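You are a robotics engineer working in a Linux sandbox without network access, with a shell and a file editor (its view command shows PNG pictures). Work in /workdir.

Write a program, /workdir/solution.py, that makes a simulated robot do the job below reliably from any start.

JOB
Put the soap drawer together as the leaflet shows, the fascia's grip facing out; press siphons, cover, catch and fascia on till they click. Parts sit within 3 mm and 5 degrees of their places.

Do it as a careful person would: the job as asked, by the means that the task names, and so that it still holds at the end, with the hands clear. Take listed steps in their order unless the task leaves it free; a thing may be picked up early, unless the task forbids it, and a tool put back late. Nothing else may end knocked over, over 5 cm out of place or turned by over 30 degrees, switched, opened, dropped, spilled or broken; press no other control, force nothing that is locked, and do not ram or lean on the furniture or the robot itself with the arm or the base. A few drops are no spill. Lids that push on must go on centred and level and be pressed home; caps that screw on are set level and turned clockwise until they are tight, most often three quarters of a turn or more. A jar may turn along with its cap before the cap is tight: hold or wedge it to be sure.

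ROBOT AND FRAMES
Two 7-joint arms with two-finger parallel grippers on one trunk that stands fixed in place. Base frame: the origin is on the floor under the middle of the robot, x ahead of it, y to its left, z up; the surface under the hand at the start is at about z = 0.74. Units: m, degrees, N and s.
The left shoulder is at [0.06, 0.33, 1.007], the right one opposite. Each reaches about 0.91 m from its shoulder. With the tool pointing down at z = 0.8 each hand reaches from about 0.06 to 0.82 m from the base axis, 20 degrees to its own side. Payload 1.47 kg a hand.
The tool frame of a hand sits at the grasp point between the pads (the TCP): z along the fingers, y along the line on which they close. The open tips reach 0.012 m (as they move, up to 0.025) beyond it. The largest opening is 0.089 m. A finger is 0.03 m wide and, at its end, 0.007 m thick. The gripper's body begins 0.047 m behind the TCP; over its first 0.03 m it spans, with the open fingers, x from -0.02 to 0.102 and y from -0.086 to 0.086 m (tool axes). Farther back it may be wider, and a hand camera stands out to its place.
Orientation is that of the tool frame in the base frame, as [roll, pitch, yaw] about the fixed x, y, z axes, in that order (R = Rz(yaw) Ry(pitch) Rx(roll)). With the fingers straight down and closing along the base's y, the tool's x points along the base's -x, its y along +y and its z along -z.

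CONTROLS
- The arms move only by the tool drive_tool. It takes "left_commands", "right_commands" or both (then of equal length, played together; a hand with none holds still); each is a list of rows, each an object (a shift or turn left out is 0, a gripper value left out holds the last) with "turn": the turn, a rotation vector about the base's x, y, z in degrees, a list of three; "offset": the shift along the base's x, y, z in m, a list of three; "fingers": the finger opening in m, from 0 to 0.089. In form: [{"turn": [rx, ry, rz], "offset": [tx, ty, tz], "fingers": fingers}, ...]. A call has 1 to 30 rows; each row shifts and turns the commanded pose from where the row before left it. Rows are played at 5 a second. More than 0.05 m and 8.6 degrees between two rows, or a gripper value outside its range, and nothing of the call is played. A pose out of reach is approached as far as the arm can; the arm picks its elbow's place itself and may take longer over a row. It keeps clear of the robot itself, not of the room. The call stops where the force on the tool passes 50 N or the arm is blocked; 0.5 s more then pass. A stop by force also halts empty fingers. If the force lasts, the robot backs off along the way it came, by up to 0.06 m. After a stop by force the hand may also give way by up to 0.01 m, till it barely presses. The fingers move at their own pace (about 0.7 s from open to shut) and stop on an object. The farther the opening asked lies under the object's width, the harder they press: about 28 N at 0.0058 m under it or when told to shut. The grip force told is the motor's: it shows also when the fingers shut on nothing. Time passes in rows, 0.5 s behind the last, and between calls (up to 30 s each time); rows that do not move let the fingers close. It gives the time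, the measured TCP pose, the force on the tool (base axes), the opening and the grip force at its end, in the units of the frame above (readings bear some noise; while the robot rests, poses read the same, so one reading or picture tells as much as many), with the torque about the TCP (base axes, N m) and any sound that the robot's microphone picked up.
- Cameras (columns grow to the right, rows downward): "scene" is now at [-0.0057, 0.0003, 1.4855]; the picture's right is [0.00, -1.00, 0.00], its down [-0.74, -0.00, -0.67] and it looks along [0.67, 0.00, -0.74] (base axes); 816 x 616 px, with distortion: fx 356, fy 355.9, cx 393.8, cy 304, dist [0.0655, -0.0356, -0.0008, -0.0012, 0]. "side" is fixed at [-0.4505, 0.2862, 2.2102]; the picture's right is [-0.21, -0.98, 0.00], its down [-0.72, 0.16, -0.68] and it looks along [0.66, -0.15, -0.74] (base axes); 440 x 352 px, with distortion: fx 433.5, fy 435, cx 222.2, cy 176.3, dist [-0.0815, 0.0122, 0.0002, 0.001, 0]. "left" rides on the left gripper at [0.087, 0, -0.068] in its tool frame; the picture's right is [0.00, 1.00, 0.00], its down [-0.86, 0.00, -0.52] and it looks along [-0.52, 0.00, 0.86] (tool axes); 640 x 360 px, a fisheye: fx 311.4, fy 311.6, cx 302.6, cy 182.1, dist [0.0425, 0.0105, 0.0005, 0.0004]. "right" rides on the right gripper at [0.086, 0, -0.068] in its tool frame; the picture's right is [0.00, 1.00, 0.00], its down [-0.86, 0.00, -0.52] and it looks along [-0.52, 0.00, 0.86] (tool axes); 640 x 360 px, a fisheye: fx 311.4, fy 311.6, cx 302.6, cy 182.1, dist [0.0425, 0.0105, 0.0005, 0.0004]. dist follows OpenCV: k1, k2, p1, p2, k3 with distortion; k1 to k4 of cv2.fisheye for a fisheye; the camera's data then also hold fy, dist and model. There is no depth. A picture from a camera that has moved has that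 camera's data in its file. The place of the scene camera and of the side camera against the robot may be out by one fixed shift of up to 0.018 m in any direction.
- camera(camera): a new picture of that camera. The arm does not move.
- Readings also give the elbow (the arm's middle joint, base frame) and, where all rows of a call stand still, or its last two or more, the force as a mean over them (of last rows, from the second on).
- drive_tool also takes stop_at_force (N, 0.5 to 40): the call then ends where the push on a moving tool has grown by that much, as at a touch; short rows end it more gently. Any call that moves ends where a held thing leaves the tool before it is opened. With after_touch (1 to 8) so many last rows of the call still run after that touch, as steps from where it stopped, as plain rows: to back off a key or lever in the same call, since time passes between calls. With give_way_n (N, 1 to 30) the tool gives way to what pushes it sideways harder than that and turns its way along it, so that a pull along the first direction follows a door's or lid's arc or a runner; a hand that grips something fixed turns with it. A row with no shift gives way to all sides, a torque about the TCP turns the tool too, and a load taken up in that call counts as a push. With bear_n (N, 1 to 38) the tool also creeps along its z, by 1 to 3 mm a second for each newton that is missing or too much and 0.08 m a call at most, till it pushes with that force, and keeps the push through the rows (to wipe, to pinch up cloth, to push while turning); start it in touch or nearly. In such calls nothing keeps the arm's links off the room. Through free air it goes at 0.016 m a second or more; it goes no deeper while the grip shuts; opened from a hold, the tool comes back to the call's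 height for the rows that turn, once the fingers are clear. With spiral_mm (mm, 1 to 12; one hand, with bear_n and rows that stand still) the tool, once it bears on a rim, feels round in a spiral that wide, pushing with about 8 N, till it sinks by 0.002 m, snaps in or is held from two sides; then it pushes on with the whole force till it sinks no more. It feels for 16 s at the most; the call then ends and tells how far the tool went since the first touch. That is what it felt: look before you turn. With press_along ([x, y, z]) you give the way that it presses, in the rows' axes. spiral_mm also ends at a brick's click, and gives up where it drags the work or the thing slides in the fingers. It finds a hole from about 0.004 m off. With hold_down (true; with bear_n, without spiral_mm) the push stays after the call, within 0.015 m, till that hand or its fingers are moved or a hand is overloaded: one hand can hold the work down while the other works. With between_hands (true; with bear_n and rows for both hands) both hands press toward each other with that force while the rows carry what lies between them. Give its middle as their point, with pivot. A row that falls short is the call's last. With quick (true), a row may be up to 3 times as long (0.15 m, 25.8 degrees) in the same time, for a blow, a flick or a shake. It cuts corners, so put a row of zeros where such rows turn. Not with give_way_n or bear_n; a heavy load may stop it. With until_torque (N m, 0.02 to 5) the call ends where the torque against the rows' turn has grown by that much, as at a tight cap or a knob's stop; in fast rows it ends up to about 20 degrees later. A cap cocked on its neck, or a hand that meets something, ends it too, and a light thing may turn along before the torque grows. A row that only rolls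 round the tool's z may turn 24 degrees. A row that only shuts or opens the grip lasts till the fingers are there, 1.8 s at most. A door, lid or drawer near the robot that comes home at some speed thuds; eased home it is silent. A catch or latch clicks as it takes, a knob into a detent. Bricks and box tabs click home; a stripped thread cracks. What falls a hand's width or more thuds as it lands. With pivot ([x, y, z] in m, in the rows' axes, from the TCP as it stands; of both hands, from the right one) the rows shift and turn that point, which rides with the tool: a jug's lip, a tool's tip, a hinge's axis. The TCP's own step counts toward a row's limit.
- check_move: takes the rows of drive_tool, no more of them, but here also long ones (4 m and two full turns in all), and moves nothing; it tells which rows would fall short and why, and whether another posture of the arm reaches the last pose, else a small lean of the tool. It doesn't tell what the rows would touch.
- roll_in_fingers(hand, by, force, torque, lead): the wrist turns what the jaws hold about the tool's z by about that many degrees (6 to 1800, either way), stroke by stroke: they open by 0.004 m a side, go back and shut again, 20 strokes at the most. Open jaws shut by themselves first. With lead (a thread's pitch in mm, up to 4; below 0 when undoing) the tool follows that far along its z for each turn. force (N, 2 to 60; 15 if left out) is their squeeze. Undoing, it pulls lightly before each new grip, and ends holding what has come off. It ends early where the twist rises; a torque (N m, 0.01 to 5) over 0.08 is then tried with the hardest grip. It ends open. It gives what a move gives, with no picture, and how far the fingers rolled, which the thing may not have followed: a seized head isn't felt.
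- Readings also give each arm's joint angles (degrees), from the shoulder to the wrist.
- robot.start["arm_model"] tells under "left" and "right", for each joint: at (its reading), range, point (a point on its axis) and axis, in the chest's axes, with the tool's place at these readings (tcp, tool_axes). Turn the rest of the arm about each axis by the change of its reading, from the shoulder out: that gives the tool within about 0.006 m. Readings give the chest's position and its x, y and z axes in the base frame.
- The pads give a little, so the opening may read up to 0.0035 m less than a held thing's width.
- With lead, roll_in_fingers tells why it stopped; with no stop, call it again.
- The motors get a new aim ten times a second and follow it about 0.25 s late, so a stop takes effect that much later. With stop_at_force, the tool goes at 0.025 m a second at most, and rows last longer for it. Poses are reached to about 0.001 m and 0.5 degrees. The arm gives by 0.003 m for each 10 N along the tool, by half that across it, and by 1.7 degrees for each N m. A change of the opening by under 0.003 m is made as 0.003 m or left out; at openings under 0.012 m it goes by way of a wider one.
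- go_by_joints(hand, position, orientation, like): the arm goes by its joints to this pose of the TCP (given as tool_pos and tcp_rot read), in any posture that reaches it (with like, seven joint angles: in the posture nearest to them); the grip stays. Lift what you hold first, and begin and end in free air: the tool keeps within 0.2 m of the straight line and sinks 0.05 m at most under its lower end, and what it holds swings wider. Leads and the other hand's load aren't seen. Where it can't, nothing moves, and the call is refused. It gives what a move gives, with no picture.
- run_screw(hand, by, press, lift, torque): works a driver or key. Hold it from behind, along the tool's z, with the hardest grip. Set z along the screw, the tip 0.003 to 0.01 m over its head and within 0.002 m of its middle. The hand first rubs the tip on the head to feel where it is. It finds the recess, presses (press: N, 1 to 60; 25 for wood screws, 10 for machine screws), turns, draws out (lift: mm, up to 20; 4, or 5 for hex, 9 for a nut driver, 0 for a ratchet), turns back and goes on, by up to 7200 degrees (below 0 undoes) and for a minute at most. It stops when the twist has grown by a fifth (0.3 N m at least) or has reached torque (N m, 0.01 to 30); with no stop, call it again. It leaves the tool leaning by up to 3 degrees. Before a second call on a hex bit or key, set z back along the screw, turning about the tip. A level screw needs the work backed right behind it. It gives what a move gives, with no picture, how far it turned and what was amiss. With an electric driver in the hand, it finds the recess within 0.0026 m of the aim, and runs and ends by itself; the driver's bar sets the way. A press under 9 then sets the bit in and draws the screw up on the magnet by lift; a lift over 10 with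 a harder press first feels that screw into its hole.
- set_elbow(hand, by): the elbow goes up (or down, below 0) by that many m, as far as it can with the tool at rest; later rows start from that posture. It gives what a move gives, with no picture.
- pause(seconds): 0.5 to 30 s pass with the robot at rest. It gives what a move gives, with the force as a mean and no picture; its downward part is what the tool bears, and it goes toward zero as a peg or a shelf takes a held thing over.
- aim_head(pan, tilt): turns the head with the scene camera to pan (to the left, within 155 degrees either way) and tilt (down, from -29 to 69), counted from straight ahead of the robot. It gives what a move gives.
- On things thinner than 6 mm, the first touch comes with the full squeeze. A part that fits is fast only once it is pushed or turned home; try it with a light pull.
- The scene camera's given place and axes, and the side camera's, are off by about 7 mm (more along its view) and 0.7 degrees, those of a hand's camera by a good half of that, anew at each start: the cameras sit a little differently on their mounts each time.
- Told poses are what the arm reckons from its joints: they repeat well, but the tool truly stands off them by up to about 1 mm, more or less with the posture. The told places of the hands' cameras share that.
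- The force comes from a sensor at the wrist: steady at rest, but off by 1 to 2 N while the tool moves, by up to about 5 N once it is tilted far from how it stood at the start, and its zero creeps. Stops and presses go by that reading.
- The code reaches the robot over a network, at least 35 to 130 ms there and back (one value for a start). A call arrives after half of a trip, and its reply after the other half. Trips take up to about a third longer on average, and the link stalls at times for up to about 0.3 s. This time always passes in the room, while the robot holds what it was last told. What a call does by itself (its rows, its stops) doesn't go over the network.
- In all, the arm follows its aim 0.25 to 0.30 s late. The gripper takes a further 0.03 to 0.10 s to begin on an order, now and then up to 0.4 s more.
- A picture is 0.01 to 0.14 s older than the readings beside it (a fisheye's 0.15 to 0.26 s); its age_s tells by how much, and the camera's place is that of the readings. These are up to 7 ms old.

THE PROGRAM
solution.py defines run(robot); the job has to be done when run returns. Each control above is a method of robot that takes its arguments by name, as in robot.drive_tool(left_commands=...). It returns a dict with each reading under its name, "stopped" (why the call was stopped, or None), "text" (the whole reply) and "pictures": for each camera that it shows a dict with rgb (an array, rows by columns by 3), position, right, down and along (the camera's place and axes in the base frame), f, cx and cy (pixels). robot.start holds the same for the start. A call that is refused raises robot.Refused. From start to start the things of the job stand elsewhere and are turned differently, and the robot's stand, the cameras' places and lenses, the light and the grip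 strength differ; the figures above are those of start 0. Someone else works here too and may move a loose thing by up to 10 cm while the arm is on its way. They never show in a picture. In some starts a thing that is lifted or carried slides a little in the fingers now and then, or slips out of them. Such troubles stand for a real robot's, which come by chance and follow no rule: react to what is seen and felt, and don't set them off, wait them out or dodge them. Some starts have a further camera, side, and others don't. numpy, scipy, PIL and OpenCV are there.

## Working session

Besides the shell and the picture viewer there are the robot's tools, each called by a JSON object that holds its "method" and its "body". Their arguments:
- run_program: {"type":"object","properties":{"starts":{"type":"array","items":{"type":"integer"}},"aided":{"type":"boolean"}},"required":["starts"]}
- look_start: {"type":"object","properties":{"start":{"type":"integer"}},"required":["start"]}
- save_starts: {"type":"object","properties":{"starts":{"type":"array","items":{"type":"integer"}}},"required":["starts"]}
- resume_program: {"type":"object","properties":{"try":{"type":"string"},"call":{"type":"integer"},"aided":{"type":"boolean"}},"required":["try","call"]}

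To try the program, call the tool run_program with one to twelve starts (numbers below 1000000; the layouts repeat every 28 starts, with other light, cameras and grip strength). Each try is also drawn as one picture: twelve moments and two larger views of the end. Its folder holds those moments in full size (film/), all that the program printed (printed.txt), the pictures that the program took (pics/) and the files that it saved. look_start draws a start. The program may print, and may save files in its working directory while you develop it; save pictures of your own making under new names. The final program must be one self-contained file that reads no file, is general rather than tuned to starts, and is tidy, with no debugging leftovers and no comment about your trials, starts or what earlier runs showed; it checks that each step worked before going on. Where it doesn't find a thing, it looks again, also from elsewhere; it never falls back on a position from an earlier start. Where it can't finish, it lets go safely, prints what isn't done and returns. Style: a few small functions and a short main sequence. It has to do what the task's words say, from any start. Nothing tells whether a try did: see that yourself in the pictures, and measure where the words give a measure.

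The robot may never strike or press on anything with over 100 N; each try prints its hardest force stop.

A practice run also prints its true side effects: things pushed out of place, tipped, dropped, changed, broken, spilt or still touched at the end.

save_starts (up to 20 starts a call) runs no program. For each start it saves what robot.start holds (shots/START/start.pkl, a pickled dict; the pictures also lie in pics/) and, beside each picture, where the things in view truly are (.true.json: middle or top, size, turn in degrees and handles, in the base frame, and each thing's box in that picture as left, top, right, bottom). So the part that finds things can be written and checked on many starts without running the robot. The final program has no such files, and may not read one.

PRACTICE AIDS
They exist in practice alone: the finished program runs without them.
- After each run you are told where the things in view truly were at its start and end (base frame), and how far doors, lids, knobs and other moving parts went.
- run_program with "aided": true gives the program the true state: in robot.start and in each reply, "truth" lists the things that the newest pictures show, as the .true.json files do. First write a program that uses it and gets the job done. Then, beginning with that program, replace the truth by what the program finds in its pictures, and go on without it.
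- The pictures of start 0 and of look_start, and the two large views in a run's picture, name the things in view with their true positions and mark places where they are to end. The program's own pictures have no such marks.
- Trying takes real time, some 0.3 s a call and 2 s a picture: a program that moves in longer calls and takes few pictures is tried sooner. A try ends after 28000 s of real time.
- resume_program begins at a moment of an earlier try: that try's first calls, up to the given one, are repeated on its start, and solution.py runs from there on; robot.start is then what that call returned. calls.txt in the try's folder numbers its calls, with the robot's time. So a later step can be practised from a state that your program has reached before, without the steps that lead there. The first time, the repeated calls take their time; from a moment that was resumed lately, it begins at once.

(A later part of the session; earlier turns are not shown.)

```bash
cd /workdir; cat src/c_vision.py
```

```text
# ---------------------------------------------------------------- vision

# Colours as (log red/green, log blue/green), counted from the colour of the table.
COLOURS = {"green": (-0.44, -0.55), "blue": (-0.37, 0.28), "teal": (-0.74, -0.14), "orange": (0.77, -0.99),
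           "wood": (0.35, -0.49), "grey": (0.19, -0.18)}
ON_TABLE, WIDE, ANYHOW = (5, 5, 0, 0, 0, 10), (15, 15, 0, 0, 0, 6), (5, 5, 5, 11, 11, 11)
BLUR = 0.4      # pixels
TABLE_TOP = bounds(UPRIGHT, [box((250, 1030), 1160, (-9, 0))])


class Shot:
    """A picture of a hand camera, with the pose of the hand that took it."""

    def __init__(self, arm, picture):
        self.arm, self.lens, self.tool, self.opening = arm, picture, arm.pose, arm.opening
        self.told = shift(*np.multiply(picture["position"], 1000))
        self.told[:3, :3] = Rotation.from_matrix(
            np.transpose([picture["right"], picture["down"], picture["along"]])).as_matrix()
        self.rgb = picture["rgb"].astype(np.float32)
        self.fingers = bounds(self.tool, finger_solids(self.opening))
        self.tones = {}

    @property
    def camera(self):
        return shift(z=-self.arm.table) @ self.told @ self.arm.mount

    def project(self, points, to_camera=None):
        """The pixels of points; they are in the base frame unless `to_camera` tells otherwise."""
        x, y, z = apply(inv(self.camera) if to_camera is None else to_camera, points).T
        radius = np.hypot(x, y) + 1e-9
        angle = np.arctan2(radius, z)
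        scale = angle * np.polyval([*self.lens["dist"][3::-1], 1], angle ** 2) / radius
        return np.stack([self.lens["f"] * x * scale + self.lens["cx"],
                         self.lens["fy"] * y * scale + self.lens["cy"]], -1)

    def shows(self, points, boxes=()):
        """Which points are inside the picture, and not behind the fingers or these boxes."""
        pixels = self.project(points)
        inside = ((pixels > 4) & (pixels < np.subtract(self.rgb.shape[1::-1], 5))).all(1)
        return inside & ~hidden(self.camera[:3, 3], points, [*self.fingers, *boxes])

    def tone(self, name):
        """How much each pixel has the look of that name, from 0 to 1."""
        if name not in self.tones:
            self.tones[name] = self.make_tone(name).astype(np.float32)
        return self.tones[name]

    def make_tone(self, name):
        if name == "log":
            return np.log(cv2.GaussianBlur(self.rgb, (0, 0), 0.7) + 4)
        if name == "light":
            return self.tone("log")[..., 1]
        if name == "chroma":
            chroma = self.tone("log")[..., ::2] - self.tone("light")[..., None]
            return chroma - self.arm.table_colour
        if name == "table":
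            return ramp(norm(self.tone("chroma"), axis=-1), 0.16, 0.08)
        if name == "table light":
            weight = cv2.resize(self.tone("table"), None, fx=1 / 8, fy=1 / 8, interpolation=cv2.INTER_AREA) + 1e-4
            light = cv2.resize(self.tone("light"), weight.shape[::-1], interpolation=cv2.INTER_AREA)
            local = cv2.GaussianBlur(weight * light, (0, 0), 10) / cv2.GaussianBlur(weight, (0, 0), 10)
            return self.tone("light") - cv2.resize(local, self.rgb.shape[1::-1])
        if name == "pale":
            return ramp(self.tone("table light"), -0.25, 0.35) * ramp(norm(self.tone("chroma") - (-0.06, 0.04), axis=-1), 0.22, 0.1)
        if name == "white":
            return self.tone("grey") * ramp(self.tone("table light"), -0.6, 0.3)
        if name == "dull":
            bluish = np.interp(cv2.GaussianBlur(self.tone("grey"), (0, 0), 0.7), (0.1, 0.5, 0.72, 0.95), (0, 1, 1, 0.3))
            return bluish * ramp(self.tone("table light"), 0.6, 0.2) * (1 - self.tone("ridge"))
        if name == "greyish":
            return ramp(cv2.dilate(self.tone("grey"), np.ones((5, 5))), 0.2, 0.6)
        if name == "ridge":
            return ramp(cv2.morphologyEx(self.tone("light"), cv2.MORPH_TOPHAT, np.ones((13, 13))), 0, 0.7) * self.tone("greyish")
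        if name == "rim":
            step = ramp(self.tone("light") - cv2.erode(self.tone("light"), np.ones((9, 9))), 0.1, 0.8)
            return (self.tone("ridge") + step * self.tone("greyish")) / 2
        colour = np.array(COLOURS[name])
        share = self.tone("chroma") @ colour / (colour @ colour)
        off = norm(self.tone("chroma") - np.clip(share, 0, 1.3)[..., None] * colour, axis=-1)
        return np.clip(share, 0, 1) * np.exp(-(off / (0.06 + 0.25 * norm(colour))) ** 2)


def sample(image, pixels):
    pixels = np.asarray(pixels, np.float32)
    return cv2.remap(image, pixels[..., 0], pixels[..., 1], cv2.INTER_LINEAR, borderMode=cv2.BORDER_REPLICATE)


def table_colour(shot):
    """The commonest bluish colour of a picture, as the measure for all other colours."""
    chroma = (shot.tone("log")[..., ::2] - shot.tone("light")[..., None]).reshape(-1, 2)[::7]
    bluish = chroma[chroma[:, 1] - chroma[:, 0] >= np.percentile(chroma[:, 1] - chroma[:, 0], 80) - 0.1]
    return np.median(bluish, 0)


def hull_samples(corners, eye, spacing):
    """Points along the outline of a convex shape as the eye sees it, with tangents and outward normals."""
    ahead = unit(corners.mean(0) - eye)
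    across = unit(np.cross(ahead, (0.3, 0.5, 0.8)))
    flat = (corners - eye) @ np.transpose([across, np.cross(ahead, across)]) / ((corners - eye) @ ahead)[:, None]
    ring = corners[cv2.convexHull(np.float32(1000 * flat), returnPoints=False).ravel()]
    sides = np.roll(ring, -1, 0) - ring
    counts = np.maximum(1, np.round(norm(sides, axis=1) / spacing)).astype(int)
    shares = np.concatenate([(np.arange(n) + 0.5) / n for n in counts])[:, None]
    sides = np.repeat(sides, counts, 0)
    points = np.repeat(ring, counts, 0) + shares * sides
    outward = unit(np.cross(sides, points - eye))
    return points, unit(sides), outward * np.sign(((points - corners.mean(0)) * outward).sum(1))[:, None]


def outline(kind, eye):
    """A thing's visible edges in its own frame: points, tangents and the way into its tone."""
    spacing = max(norm(eye) / 70, np.ptp(kind.solids[0], axis=0).max() / 40)
    found = []
    for i, solid in enumerate(kind.solids if kind.outlined else []):
        core = solid - kind.rounding * np.sign(solid - solid.mean(0))
        points, tangents, outward = hull_samples(core, eye, spacing)
        points = points + kind.rounding * outward
        others = bounds(UPRIGHT, kind.solids[:i] + kind.solids[i + 1:])
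        keep = ~hidden(eye, eye + 3 * (points + 0.7 * outward - eye), others)
        found.append((points[keep], tangents[keep], -outward[keep]))
    for corners, sign in kind.faces:
        points, tangents, outward = hull_samples(corners, eye, spacing)
        keep = ~hidden(eye, points + 0.5 * unit(eye - points), bounds(UPRIGHT, kind.solids))
        keep &= ((eye - corners[0]) * (corners[0] - kind.solids[0].mean(0)))[np.ptp(corners, axis=0).argmin()] > 0
        found.append((points[keep], tangents[keep], -sign * outward[keep]))
    return [np.vstack(part) for part in zip(*found)]


def find_edges(shot, tone, pixels, normals, reach):
    """The offset along each normal to the best edge, and how clear that edge is (0 to 1).

    A wide search goes by the tone. A narrow one goes by plain colour, which has no bias,
    and only asks that the tone be on the right side.
    """
    steps = np.arange(-reach - 2, reach + 2.1, 0.5)
    line = pixels[:, None] + steps[:, None] * normals[:, None]
    lines = [line + k * normals[:, None, ::-1] * (1, -1) for k in (-1.3, 0, 1.3)]
    profile, middle, fitting = sum(sample(shot.tone(tone), one) for one in lines) * 3, len(steps) // 2, 1.0
    if reach <= 2:
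        outside, inside = profile[:, :middle].min(1), profile[:, middle:].max(1)
        fitting = ramp(inside - outside, 0.3, 1.2) * ramp(outside, 7, 4)
        colours = sum(sample(shot.rgb, one) for one in lines) / 3
        contrast = unit(colours[:, middle + 2:middle + 6].mean(1) - colours[:, middle - 5:middle - 1].mean(1))
        profile = np.einsum("nsc,nc->ns", colours, contrast) / 20
    slope = profile[:, 4:] + profile[:, 3:-1] - profile[:, 1:-3] - profile[:, :-4]
    steps = steps[2:-2]
    best = 1 + np.argmax((slope * (1 - 0.4 * (steps / reach) ** 2))[:, 1:-1], 1)
    before, peak, after = (slope[np.arange(len(best)), best + k] for k in (-1, 0, 1))
    fraction = np.clip((before - after) / np.minimum(before - 2 * peak + after, -1e-6) / 2, -1, 1)
    return steps[best] + fraction / 2, fitting * ramp(peak, 0.2, 0.8)


def measure(shot, kind, pose, boxes, reach):
    """The thing's edge points that the shot shows: (points, pixels, normals, offsets, clarity)."""
    to_camera = inv(shot.camera) @ pose
    points, tangents, inward = outline(kind, inv(to_camera)[:3, 3])
    shown = shot.shows(apply(pose, points), boxes)
    if shown.sum() < 4:
        return None
    points, tangents, inward = points[shown], tangents[shown], inward[shown]
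    pixels = shot.project(points, to_camera)
    normals = unit(shot.project(points + 0.1 * tangents, to_camera) - pixels)[:, ::-1] * (1, -1)
    normals *= np.sign(((shot.project(points + 0.1 * inward, to_camera) - pixels) * normals).sum(1))[:, None]
    return points, pixels, normals, *find_edges(shot, kind.tone, pixels, normals, reach)


def fit(kind, shots, place, count, boxes, reaches):
    """Fits a thing's edges to the shots.

    place(x, i) gives the thing's pose for shot i from `count` unknowns x, each expected to
    lie within about 1 of 0. Returns x and the share of the edges that were found in place.
    One more unknown lets all edges swell alike, as blur makes them do.
    """
    x, support = np.zeros(count + 1), 0.0
    for reach in reaches:
        rows, offsets, clarity = [], [], []
        for i, shot in enumerate(shots):
            seen = measure(shot, kind, place(x[:-1], i), boxes, reach)
            if seen:
                points, pixels, normals = seen[:3]
                moved = [shot.project(points, inv(shot.camera) @ place(x[:-1] + 0.01 * d, i)) for d in np.eye(count)]
                rows.append(np.einsum("knc,nc->nk", [*moved, pixels + 0.01 * BLUR * normals] - pixels, normals) / 0.01)
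                offsets.append(seen[3] - BLUR * x[-1])
                clarity.append(seen[4])
        if not rows:
            return x[:-1], 0.0
        rows, offsets, clarity = np.vstack(rows), np.concatenate(offsets), np.concatenate(clarity)
        step = np.zeros_like(x)
        for spread in np.geomspace(reach, max(0.4, reach / 8), 8):
            weights = clarity / (spread ** 2 + (offsets - rows @ step) ** 2) / 4
            step = np.linalg.solve(rows.T @ (rows * weights[:, None]) + np.eye(len(x)), rows.T @ (weights * offsets) - x)
        x = x + step
        support = np.sum(clarity * np.exp(-(offsets - rows @ step) ** 2)) / (len(clarity) + 4)
    return x[:-1], support


def refine(kind, shots, pose, boxes, spread=ON_TABLE, axes=np.eye(4)):
    """The pose that fits the shots best, and its support.

    `spread` tells how far it may be off along and about each of the axes.
    """
    frame = axes.copy()
    frame[:3, 3] = kind.centre(pose)
    freedom = np.diag(spread)[np.nonzero(spread)]
    nearest = min(norm(shot.camera[:3, 3] - frame[:3, 3]) for shot in shots)
    widest = np.clip(1.5 * max(spread[:3]) * shots[0].lens["f"] / nearest, 5, 24)

    def place(x, _=None):
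        return frame @ twist(x @ freedom) @ inv(frame) @ pose

    x, support = fit(kind, shots, place, len(freedom), boxes, [*np.geomspace(widest, 3, 4), 3, 1.5, 1.5])
    return place(x), support


def hole_evidence(shots, pose, boxes, normal, half, middles):
    """From 1 if a face's openings are seen where this pose has them, to -1 if seen not to be there."""
    votes, around = [], np.array([side * axis for side in (-1, 1) for axis in np.eye(3) if axis @ half])
    for shot, middle in product(shots, middles):
        facing = unit(apply(inv(pose), [shot.camera[:3, 3]])[0] - middle) @ normal
        points = apply(pose, np.vstack([middle + 0.4 * around * half, middle + around * np.add(half, 2)]))
        if facing > 0.3 and shot.shows(points, boxes).all():
            inside, outside = sample(shot.tone("light"), shot.project(points)[None]).reshape(2, -1)
            votes.append((facing ** 2, ramp(outside.min() - np.median(inside), 0.06, 0.16)
                          - ramp(np.median(outside) - np.median(inside), 0.13, 0.03)))
    return sum(weight * vote for weight, vote in votes) / (0.05 + sum(weight for weight, _ in votes))


def filling(shots, tone, points, boxes):
    """For each point, how much it has the tone in the shots that show it against the table; 0.25 if none does."""
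    total, count = 0.1, 0.4
    for shot in shots:
        columns, rows = np.clip(shot.project(points), 0, np.subtract(shot.rgb.shape[1::-1], 1)).round().astype(int).T
        shown = shot.shows(points, boxes)
        if tone not in COLOURS:
            shown &= hidden(points, points + 9 * (points - shot.camera[:3, 3]), TABLE_TOP)
        total, count = total + shown * shot.tone(tone)[rows, columns], count + shown
    return total / count


def possible(kind, shots, pose, boxes):
    """Whether a part at this pose has its tone inside its outline, too, and neither floats nor is sunk in something."""
    inside = apply(pose, kind.points - 1.5 * kind.normals)
    gaps = np.minimum(gap(inside, boxes), inside[:, 2])
    tone = np.percentile(filling(shots, kind.tone, inside, boxes), 75)
    return gaps.min() < 8 and np.mean(gaps < -2) < 0.35 and tone > (0.14 if kind.tone in COLOURS else 0.3)


def evidence_for(kind, shots, pose, boxes):
    """What speaks for the thing lying this way round: its openings, or the ledge at the shell's front."""
    if kind is KINDS["shell"]:
        return filling(shots, "grey", apply(pose, LEDGE), boxes + bounds(pose, kind.solids)).mean() * 2 - 0.5
    return sum(hole_evidence(shots, pose, boxes, *face) for face in kind.holes)


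def top_view(shots, tone, height, area, cell, boxes):
    """The tone on a level plane, merged from the shots, for the area (x0, y0, x1, y1)."""
    size = np.ceil(np.subtract(area[2:], area[:2]) / cell / 4).astype(int)
    x, y = np.meshgrid(*(area[k] + cell * (4 * np.arange(size[k]) + 1.5) for k in (0, 1)))
    points = np.stack([x.ravel(), y.ravel(), np.full(x.size, height)], 1)
    total, weights = 0, 1e-6
    for shot in shots:
        rays = shot.camera[:3, 3] - points
        weight = shot.shows(points, boxes) * (300 * rays[:, 2] / (rays ** 2).sum(1)) ** 3
        coarse = np.float32(np.dstack([shot.project(points).reshape(*x.shape, 2), weight.reshape(x.shape)]))
        coarse[..., 2] *= cv2.erode(np.uint8(coarse[..., 2] > 0), None)
        fine = cv2.resize(coarse, None, fx=4, fy=4)
        total, weights = total + fine[..., 2] * sample(shot.tone(tone), fine[..., :2]), weights + fine[..., 2]
    return np.float32(total / weights)


def peaks(view, pattern, yaws, area, cell):
    """The two best places (x, y, yaw) for a pattern in a top view."""
    best, best_yaw = np.zeros_like(view), np.zeros_like(view)
    half = len(pattern) // 2
    for yaw in yaws:
        turned = cv2.warpAffine(pattern, cv2.getRotationMatrix2D((half, half), -float(yaw), 1), pattern.shape)
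        score = cv2.filter2D(view, -1, turned, borderType=cv2.BORDER_CONSTANT)
        best_yaw[score > best] = yaw
        best = np.maximum(best, score)
    found, least = [], max(0.1, 0.55 * best.max())
    while len(found) < 2 and best.max() > least:
        row, column = np.unravel_index(best.argmax(), best.shape)
        found.append((area[0] + cell * column, area[1] + cell * row, best_yaw[row, column]))
        cv2.circle(best, (int(column), int(row)), half, 0, -1)
    return found


def plan_of(kind, pose, cell):
    """A thing seen from above: its tone counts for it, and that tone round about it against it."""
    half = int(max(norm(apply(pose, solid)[:, :2], axis=1).max() for solid in kind.solids) / cell) + 7
    inside = np.zeros((2 * half + 1,) * 2, np.uint8)
    for corners, sign in [(solid, 1) for solid in kind.solids] if kind.outlined else kind.faces:
        ring = cv2.convexHull(np.int32(16 * (apply(pose, corners)[:, :2] / cell + half)))
        cv2.fillConvexPoly(inside, ring, int(sign > 0), cv2.LINE_8, 4)
    around = cv2.dilate(inside, cv2.getStructuringElement(cv2.MORPH_ELLIPSE, (11, 11))) - inside
    return np.float32(inside / inside.sum() - around / around.sum())


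def guesses(kind, shots, area, boxes):
    """Rough poses of a thing that rests somewhere in the area (x0, y0, x1, y1)."""
    cell = 1.5 if kind.size < 80 else 2.0 if kind.size < 150 else 3.0
    found = []
    for rest in kind.rests:
        pose = kind.resting(rest)
        top = apply(pose, np.vstack(kind.solids))[:, 2].max()
        heights = (0.25 * top, 0.85 * top) if kind.outlined else [apply(pose, kind.faces[0][0])[:, 2].mean()]
        view = np.min([top_view(shots, kind.tone, height, area, cell, boxes) for height in heights], 0)
        yaws = np.arange(0, 360 if kind.faces else 180, 15 if kind.size < 50 else 4)
        extra = range(0, 360, {"orange": 30, "wood": 90}.get(kind.tone, 180))
        places = peaks(view, plan_of(kind, pose, cell), yaws, area, cell)
        found += [kind.resting(rest, x, y, yaw + more) for x, y, yaw in places for more in extra]
    return list(kind.distinct(found, 15, 20))


def threshold(kind):
    """How much of its tone tells a thing from its background."""
    return 0.25 if kind.tone in COLOURS else 0.55


def blob(kind, shots, area, boxes):
    """The point in the area round which the shots agree best on the thing's tone."""
    grid = lattice((*area[:2], 3), (*area[2:], 100), 7)
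    points = grid.reshape(-1, 3)
    fill = ramp(filling(shots, kind.tone, points, boxes) - threshold(kind), 0, 0.2) * (gap(points, boxes) > 0)
    return points[ndimage.gaussian_filter(fill.reshape(grid.shape[:3]), kind.size / 40).argmax()]


def tumbled_guesses(kind, shots, area, boxes):
    """Rough poses of a thing that may lie anyhow: many random ones climb till they cover the most of its tone."""
    centre, cell, dice = blob(kind, shots, area, boxes), kind.size / 32, np.random.default_rng(0)
    grid = lattice(centre - kind.size, centre + kind.size, cell)
    points = grid.reshape(-1, 3)
    blocked = np.minimum(gap(points, boxes), points[:, 2]) < -1
    tones = [sample(shot.tone(kind.tone), shot.project(points).reshape(len(grid), -1, 2)).ravel() for shot in shots]
    gains = np.transpose([shot.shows(points, boxes) * (tone - threshold(kind)) for shot, tone in zip(shots, tones)])
    sights = unit(np.array([shot.camera[:3, 3] for shot in shots]) - centre).T
    normals = kind.normals * (kind.outlined | (abs(kind.normals[:, 2:]) > 0.5))
    poses = shift(*centre) @ twist(dice.normal(size=(200, 6)) * (0, 0, 0, 150, 150, 150))
    for spread in np.geomspace(1, 0.06, 24):
        steps = spread * dice.normal(size=(9 * 200, 6)) * np.repeat((0.15 * kind.size, 29), 3)
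        tried = np.concatenate([poses[None], poses @ twist(steps).reshape(9, 200, 4, 4)])
        cells = np.int32((apply(tried, kind.points - kind.middle) - points[0]) / cell + 0.5)
        cells = np.ravel_multi_index(np.moveaxis(cells, -1, 0), grid.shape[:3], mode="clip")
        facing = np.maximum(normals @ (tried[..., :3, :3].swapaxes(-1, -2) @ sights), 0)
        scores = np.einsum("tnps,tnps->tn", facing, gains[cells]) / len(shots) - 0.3 * blocked[cells].sum(-1)
        poses = tried[scores.argmax(0), np.arange(200)]
    poses = poses[np.argsort(-scores.max(0))] @ shift(*-kind.middle)
    return [max(pose @ kind.turns, key=lambda one: one[2, 1]) for pose in islice(kind.distinct(poses, 5, 12), 16)]


def leaflet_guesses(shots, area):
    """Rough poses of the leaflet, from the line on which it meets the table."""
    pattern = np.zeros((85, 85), np.float32)
    pattern[3:-3, 37:48] = -1 / 529
    pattern[8:-8, 43:48] = 1 / 345
    places = peaks(top_view(shots, "grey", 0, area, 6, []), pattern, range(-36, 37, 3), area, 6)
    return [shift(x, y) @ turn(z=yaw - 90) for x, y, yaw in places]
```

```bash
cd /workdir; cat src/e_travel.py src/f_find.py
```

```text
# ---------------------------------------------------------------- getting about

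AREA = (270, -640, 1030, 640)
WALL = bounds(UPRIGHT, [box((1040, 1100), 3000, (0, 1000))])
HOVER = 55.0


class Bench:
    """Both arms, and what is known about the things on the table."""

    def __init__(self, robot):
        readings = dict(robot.start)
        self.arms = [Arm(robot, side, readings) for side in ("left", "right")]
        self.poses = {}         # of the things that rest on the table
        self.seated = {}        # of the parts that are in, counted from the shell
        self.sure = set()       # the things of which it is known which way round they lie
        self.doubtful = set()   # the seated parts that are yet to be looked at
        self.unclicked = []     # the seated parts that gave no click even when pressed from above
        self.shunned = []       # tool poses that led to trouble
        self.carrier = None     # the arm and the grasp of the latest grip
        self.misses = 0         # how many picks in a row came to nothing
        self.upset = False      # whether the latest step failed

    def other(self, arm):
        return self.arms[arm is self.arms[0]]

    def in_shell(self, name, pose):
        """Whether a part at this pose has its middle in or over the shell."""
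        column = bounds(self.poses["shell"], [box(170, 220, 400)]) if KINDS[name].seat else []
        return gap(KINDS[name].centre(pose), column) < 0

    def boxes(self, *leave_out, margin=0.0):
        inside = {name: self.poses["shell"] @ seat for name, seat in self.seated.items() if "shell" in self.poses}
        return [one for name, pose in {**self.poses, **inside}.items() if name not in leave_out
                for one in bounds(pose, KINDS[name].bulk, margin)]


def room(tools, balls, boxes):
    """For each tool pose, the least distance from the balls to the table and the boxes."""
    centres = apply(tools, balls[:, :3])
    return (np.minimum(gap(centres, boxes), centres[..., 2]) - balls[:, 3]).min(-1)


def load_balls(arm, opening):
    """The balls that cover the hand and what it holds."""
    if not arm.held:
        return hand_balls(opening)
    points = apply(arm.held.hold, skin(KINDS[arm.held.name].bulk, 22))
    return np.vstack([hand_balls(arm.opening), np.pad(points, ((0, 0), (0, 1)))])


def arm_boxes(arm):
    """The room that an arm takes up as it stands."""
    links = [one for centre in arm.link_balls(arm.joints[None])[0] for one in bounds(shift(*centre), [box(100, 100, 100)])]
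    hand = [box(70, 170, (-85, -30)), box((-62, 105), 100, (-280, -60)), *finger_solids(arm.opening)]
    return links + bounds(arm.pose, hand)


def ease(bench, arm, tools, opening, boxes, ways=()):
    """The cost of each tool pose for the arm: infinite if it is out of reach or in the way of something.

    Each of the ways is a function that gives further poses which have to be fit as well.
    """
    balls = hand_balls(opening)
    balls[balls[:, 3] > 0, 3] += 4
    cost = np.where(room(tools, balls, []) > 0.8, 0.0, np.inf)
    cost[norm(tools[:, :3, 3] - 230 * tools[:, :3, 2] - arm.shoulder, axis=1) > 730] = np.inf
    for poses in (tools, *(way(tools) for way in ways)):
        live = np.flatnonzero(np.isfinite(cost))
        free = room(poses[live], balls, boxes + WALL) if len(live) else np.zeros(0)
        cost[live] += np.where(free > 0, 0.3 * ramp(free, 12, 0), np.inf)
        live = np.flatnonzero(np.isfinite(cost))
        if len(live):
            joints, strain = arm.postures(poses[live])
            strain[gap(arm.link_balls(joints), boxes + WALL).min(1) < 65] = np.inf
            cost[live] += (strain + abs(joints - arm.joints).max(1) / 500) / (1 + len(ways))
    for pose in bench.shunned:
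        distance, angle = apart(tools, pose)
        cost += 2 * ((distance < 40) & (angle < 20))
    return cost


def backed(tools, distance=HOVER):
    return tools @ shift(z=-distance)


def lifted(tools, height=HOVER):
    return shift(z=height) @ tools


def line(a, b, spacing=15):
    """Poses along the straight way from a to b, without a."""
    offset, spin = difference(a, b)
    count = 1 + int(max(norm(offset) / spacing, norm(spin) / 8))
    return [shift(*a[:3, 3] + k / count * offset) @ turn(*k / count * spin) @ shift(*-a[:3, 3]) @ a
            for k in range(1, count + 1)]


def raised(arm, pose, balls, height):
    """The pose lifted till all is that high, and drawn in if the reach asks for it; with its joints."""
    pose = lifted(pose, max(0, height - room(pose, balls, [])))
    inward = unit((arm.shoulder - pose[:3, 3]) * (1, 1, 0))
    poses = np.array([shift(*pull * inward) @ pose for pull in (0, 20, 50, 100)])
    joints, strain = arm.postures(poses)
    best = np.argmin(strain + (0, 2, 4, 6))
    return (poses[best], joints[best]) if np.isfinite(strain[best]) else (None, None)


def routes(bench, arm, goal, opening, floor):
    """Clear ways to the goal, the lowest first: up, across by the joints, and down."""
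    start, balls = arm.pose, load_balls(arm, opening)
    boxes = bench.boxes() + WALL + arm_boxes(bench.other(arm))
    least = min(12, room(start, balls, boxes) - 2, max(0, room(goal, balls, boxes) - 2))
    nearby = norm(goal[:2, 3] - start[:2, 3]) < 90
    for height in [0] * int(nearby) + [floor + more for more in (0, 40, 80, 140, 220)]:
        (first, begin), (last, end) = (raised(arm, pose, balls, height) for pose in (start, goal))
        if first is None or last is None:
            continue
        begin[6] += 360 * np.round((arm.joints[6] - begin[6]) / 360)
        joints = np.linspace(begin, end, 2 + int(abs(end - begin).max() / 15))
        way = [first, *arm.forward(joints)[0][1:-1], last, goal]
        dense = np.array([pose for a, b in zip([start, *way], way) for pose in line(a, b)])
        if room(dense, balls, boxes).min() > least and gap(arm.link_balls(joints), boxes).min() > 55:
            yield [pose for before, pose in zip([start, *way], way) if max(apart(before, pose)) > 0.01] or [goal]


def home(arm):
    return shift(420, np.copysign(590, arm.shoulder[1]), 240) @ turn(z=180) @ DOWN


def follow(arm, ways, opening=None, then=()):
    """Takes the first of the ways that the arm can go, with the poses after it; tells if there was one."""
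    for way in ways:
        if len(way) + len(then) <= 30 and arm.can_follow([*way, *then]):
            arm.move(*way, pace=25 if arm.held else 45, opening=opening)
            return True
    return False


def raise_elbow(arm):
    """Brings the elbow back up; tells whether the arm's posture is as planning takes it to be."""
    if abs(arm.joints[2]) > 35 and arm.joints[1] > 0:
        arm.call("set_elbow", hand=arm.side, by=0.2)
    return abs(arm.joints[2]) < 65 and abs(arm.joints[4]) < 125


def travel(bench, arm, goal, opening=None, floor=85, then=()):
    """Takes the hand to the goal, if need be by way of its home, where it may change its posture."""
    near = apart(arm.pose, goal)[0] < 30
    if near or raise_elbow(arm) or arm.held:
        if follow(arm, routes(bench, arm, goal, opening or arm.opening, floor), opening, then):
            return
    go_home(bench, arm)
    if not follow(arm, routes(bench, arm, goal, opening or arm.opening, floor), opening, then):
        bench.shunned += [goal, *then]
        raise Failed(f"the {arm.side} hand finds no clear way")


def go_home(bench, arm):
    """Takes the hand to its home; where no straight way leads there, it rises and swings over by the joints."""
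    goal = home(arm)
    raise_elbow(arm)
    if not follow(arm, routes(bench, arm, goal, arm.opening, 130)):
        inward = unit((arm.shoulder - arm.pose[:3, 3]) * (1, 1, 0))
        high = lifted(arm.pose, max(0, 220 - room(arm.pose, load_balls(arm, OPEN), [])))
        plumb = shift(*high[:2, 3], 240) @ turn(z=heading_of(high[:3, 1]) - 90) @ DOWN
        ways = ([lifted(arm.pose, 30), shift(*pull * inward) @ pose] for pull in (0, 60, 120, -60) for pose in (plumb, high))
        if not follow(arm, ways):
            raise Failed(f"the {arm.side} hand finds no way home")
    elif raise_elbow(arm):
        return
    arm.swing(goal, arm.postures(goal[None])[0][0])


def park(bench, arm):
    if apart(arm.pose, home(arm))[0] > 20:
        go_home(bench, arm)


# ---------------------------------------------------------------- finding things

@dataclass
class Sighting:
    """One way in which a thing may lie, and how well the pictures bear it out."""
    pose: np.ndarray
    support: float      # the share of its edges that is found
    score: float        # that, and what else speaks for it

    @property
    def clarity(self):
        return min(self.score, self.support + 0.15)


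def around(point, radius):
    return (*np.maximum(point[:2] - radius, AREA[:2]), *np.minimum(point[:2] + radius, AREA[2:]))


def starting_poses(bench, name, shots, area, anyhow):
    """Rough poses of a thing, each with how far it may be off."""
    kind, boxes = KINDS[name], bench.boxes(name, margin=1)
    known = [bench.poses[name]] if name in bench.poses else []
    if name == "leaflet":
        return [(pose, WIDE) for pose in leaflet_guesses(shots, area)]
    rough = known + [lifted(pose, FLOOR * bench.in_shell(name, pose)) for pose in guesses(kind, shots, area, boxes)]
    if name in PLATES and "block" in bench.poses:
        rough += [bench.poses["block"] @ quarter @ slot for quarter in (UPRIGHT, turn(z=90)) for slot in SLOTS]
    tumbled = known + tumbled_guesses(kind, shots, area, boxes) if anyhow else []
    return [(pose, WIDE if name == "fascia" else ON_TABLE) for pose in rough] + [(pose, ANYHOW) for pose in tumbled]


def recognise(bench, name, shots, area, anyhow=False):
    """The distinct ways in which the thing may lie in the area, the likeliest first."""
    kind, boxes, found = KINDS[name], bench.boxes(name, margin=1), []
    for guess, spread in starting_poses(bench, name, shots, area, anyhow):
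        pose, support = refine(kind, shots, guess, boxes, spread)
        if not kind.seat or possible(kind, shots, pose, boxes):
            evidence = evidence_for(kind, shots, pose, boxes)
            trusted = name in bench.sure & {*bench.poses} and kind.alike(pose, bench.poses[name], 150 if name == "shell" else 15)
            trusted = (trusted or name in PLATES and pose[2, 2] > 0.9 and not bench.in_shell(name, pose)) and not anyhow
            found.append(Sighting(pose, support, support + (-0.06 if spread is ANYHOW else 0.5 * evidence + 0.3 * trusted)))
    least = max([0.15 if anyhow else 0.2, *(one.support - 0.2 for one in found)])
    found = sorted((one for one in found if one.support > least), key=lambda one: -one.score)
    return [one for i, one in enumerate(found) if not any(kind.alike(one.pose, better.pose) for better in found[:i])]


def update(bench, name, shots, area, anyhow=False):
    """Notes where the shots show the thing; returns the ways of lying that are still in question."""
    if name in PLATES and "block" in bench.poses:
        update(bench, "block", shots, around(bench.poses["block"][:3, 3], 170))
    found = recognise(bench, name, shots, area, anyhow)
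    found = [one for one in found if one.score > found[0].score - 0.18]
    if found:
        bench.poses[name] = found[0].pose
        plain = name in PLATES or not anyhow and (len(found) == 1 or not KINDS[name].holes)
        (bench.sure.add if plain else bench.sure.discard)(name)
    return found


def look(bench, arms, target, distance, wish):
    """A picture of the target from the easiest place; wish(tools, eyes) adds to the cost of places."""
    boxes, choices = bench.boxes(margin=15), []
    for arm in arms:
        ahead = heading_of(target - arm.shoulder)
        options = np.array(list(product((0, 20, 40, 55), range(0, 360, 30), (0, 60, 140))))
        tools = np.array([shift(*target) @ turn(z=ahead) @ turn(y=-lean) @ turn(z=heading) @ DOWN
                          @ shift(z=-distance - more) for lean, heading, more in options])
        eyes = apply(tools, [CAMERA])[:, 0]
        costs = ease(bench, arm, tools, OPEN, boxes) + wish(tools, eyes) + options[:, 0] / 100 + options[:, 2] / 100
        costs += 2 * ramp(unit(eyes - target)[:, 2], 0.6, 0.3) + 3 * ramp(room(tools, hand_balls(OPEN), []), 40, 20)
        costs += 5 * hidden(eyes, target + 25 * unit(eyes - target), [b for b in bench.boxes() if gap(target, [b]) > 8])
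        choices.append((costs.min(), arm, tools[costs.argmin()]))
    cost, arm, tool = min(choices, key=lambda choice: choice[0])
    if not np.isfinite(cost):
        raise Failed("there is no place to look from")
    park(bench, bench.other(arm))
    travel(bench, arm, tool, OPEN)
    return arm.snap()


def novelty(shots):
    """A wish for places unlike those of these shots."""
    return lambda tools, _: sum(2 * ramp(apart(tools, shot.tool)[1], 100, 0) for shot in shots)


def survey(bench, heading=90):
    """Pictures of the whole table from high up."""
    shots = []
    for arm, side in zip(bench.arms, (1, -1)):
        park(bench, bench.other(arm))
        for y in (100, 340):
            travel(bench, arm, shift(570, side * y, 320) @ turn(z=side * heading) @ turn(y=15) @ DOWN, OPEN)
            shots.append(arm.snap())
    return shots


def take_stock(bench, shots, names):
    """Finds these things anew in pictures of the whole table; they are yet to be seen from close by."""
    for name in names:
        bench.poses.pop(name, None)
    bench.sure -= {*names}
    for name in names:
        update(bench, name, shots, AREA)
    bench.sure -= {*names} - {"shell"}


def loose(bench):
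    return [name for name in KINDS if name not in (*bench.seated, "leaflet", "shell")]


def places(bench, name):
    """Where to look for a thing: where it was, where new surveys of the table show it, and in the shell."""
    kind = KINDS[name]
    if name in bench.poses:
        yield kind.centre(bench.poses[name])
    for heading in (90, -90):
        shots = survey(bench, heading)
        update(bench, "shell", shots, AREA)
        take_stock(bench, shots, loose(bench))
        if name in bench.poses:
            yield kind.centre(bench.poses[name])
        if kind.seat:
            yield blob(kind, shots, AREA, bench.boxes(name))
            yield KINDS["shell"].centre(bench.poses["shell"])


def inspect(bench, name, target):
    """The ways a thing may lie near the target, seen from close by and from as many sides as that takes."""
    kind, shots, rivals, anyhow = KINDS[name], [], [], False
    for count in range(4):
        poses = [one.pose for one in rivals] or [bench.poses.get(name, UPRIGHT)]
        normals = np.reshape([pose[:3, :3] @ face[0] for pose in poses for face in kind.holes], (-1, 3))

        def wish(tools, eyes):
            facing = unit(eyes - target) @ normals.T
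            return novelty(shots)(tools, eyes) - 1.5 * ramp(facing if rivals else abs(facing), 0.3, 0.65).sum(1)

        shots.append(look(bench, bench.arms, target, 50 + 0.55 * kind.size, wish))
        anyhow = bool(kind.seat) and count > 1 and (anyhow or not rivals or rivals[0].clarity < 0.45)
        rivals = update(bench, name, shots, around(target, 120 + kind.size / 2), anyhow)
        if rivals:
            before, target = target, kind.centre(rivals[0].pose)
            decided = name in bench.sure or anyhow
            if decided and rivals[0].clarity > 0.45 and norm(target - before) < 40 and count >= bench.upset:
                break
        elif count > 1:
            break
    return rivals


def locate(bench, name):
    """Finds a thing; tells whether it is seen clearly. If not, the least vague sighting is noted, if any."""
    visited, vague = [], []
    for target in places(bench, name):
        if all(norm((target - other)[:2]) > 50 for other in visited):
            visited.append(target)
            vague += inspect(bench, name, target)[:1]
            if vague and vague[-1].clarity > 0.3:
                return True
    if name == "shell":
        raise Failed("the shell is not to be seen")
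    bench.poses.pop(name, None)
    bench.sure.discard(name)
    if vague:
        bench.poses[name] = max(vague, key=lambda one: one.clarity).pose
    return False


def sits(bench, name):
    """Whether a picture along the shell's compartments shows the part in its seat."""
    kind, shots = KINDS[name], []
    for _ in range(2):
        shell = bench.poses["shell"]
        target = kind.centre(shell @ bench.seated[name])

        def wish(tools, eyes):
            return novelty(shots)(tools, eyes) + 4 * abs(unit(eyes - target) @ shell[:3, 0])

        shots.append(look(bench, bench.arms, target, 60 + 0.4 * kind.size, wish))
        update(bench, "shell", shots[-1:], around(shell[:3, 3], 200))
        seat = bench.poses["shell"] @ bench.seated[name]
        pose, support = refine(kind, shots[-1:], seat, bench.boxes(name), (1, 1, 2, 1.5, 1.5, 1.5))
        if support > (0.25 if "siphon" in name else 0.4) and kind.alike(seat, pose, 4, 4):
            return True
    return False


def calibrate(bench, arm):
    """Finds how the camera truly sits on the hand, from views of the shell's rim from all sides."""
    shots, places = [], []
    for _ in range(9):
        shot = look(bench, [arm], apply(bench.poses["shell"], [(0, 0, RIM)])[0], 190, novelty(shots[-3:]))
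        if update(bench, "shell", [shot], around(bench.poses["shell"][:3, 3], 240)):
            shots.append(shot)
            places.append(bench.poses["shell"][:3, 3])
        if len(shots) >= 4:
            rough = shift(*np.mean(places[-4:], 0) - places[-1]) @ bench.poses["shell"]
            if fit_mount(bench, arm, shots[-4:], rough):
                return
    raise Failed(f"the {arm.side} camera could not be calibrated")


def fit_mount(bench, arm, shots, rough):
    """Fits the camera's mount, the shell's pose and a little play for each shot; tells if they agree."""
    cameras = [shot.camera for shot in shots]

    def unpack(x):
        return twist(x[:6] * (5, 5, 7, 0.5, 0.5, 0.5)), rough @ twist([*x[6:9] * (6, 6, 0.5), 0, 0, 2 * x[9]])

    def place(x, i):
        mount, pose = unpack(x)
        return cameras[i] @ inv(cameras[i] @ mount) @ shift(*0.25 * x[10 + 3 * i:13 + 3 * i]) @ pose

    x, support = fit(KINDS["shell"], shots, place, 10 + 3 * len(shots), [], (18, 14, 10, 7, 5, 3, 3, 1.5, 1.5))
    if support < 0.5 or abs(x).max() > 5:
        return False
    mount, pose = unpack(x)
    arm.mount, arm.table = arm.mount @ mount, arm.table + pose[2, 3]
    bench.poses["shell"] = shift(z=-pose[2, 3]) @ pose
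    return True


def get_bearings(bench):
    """Finds the leaflet and the shell, calibrates both cameras on the shell, then finds all the rest."""
    for heading in (90, -90, 150):
        shots = survey(bench, heading)
        for name, chosen in product(("leaflet", "shell"), (shots, shots[:2], shots[2:])):
            if name not in bench.poses:
                update(bench, name, chosen, AREA)
        if "shell" in bench.poses and "leaflet" in bench.poses:
            for arm in bench.arms[::-1]:
                calibrate(bench, arm)
            return take_stock(bench, shots, ["leaflet", *loose(bench)])
    raise Failed("the shell and the leaflet are not to be seen")
```

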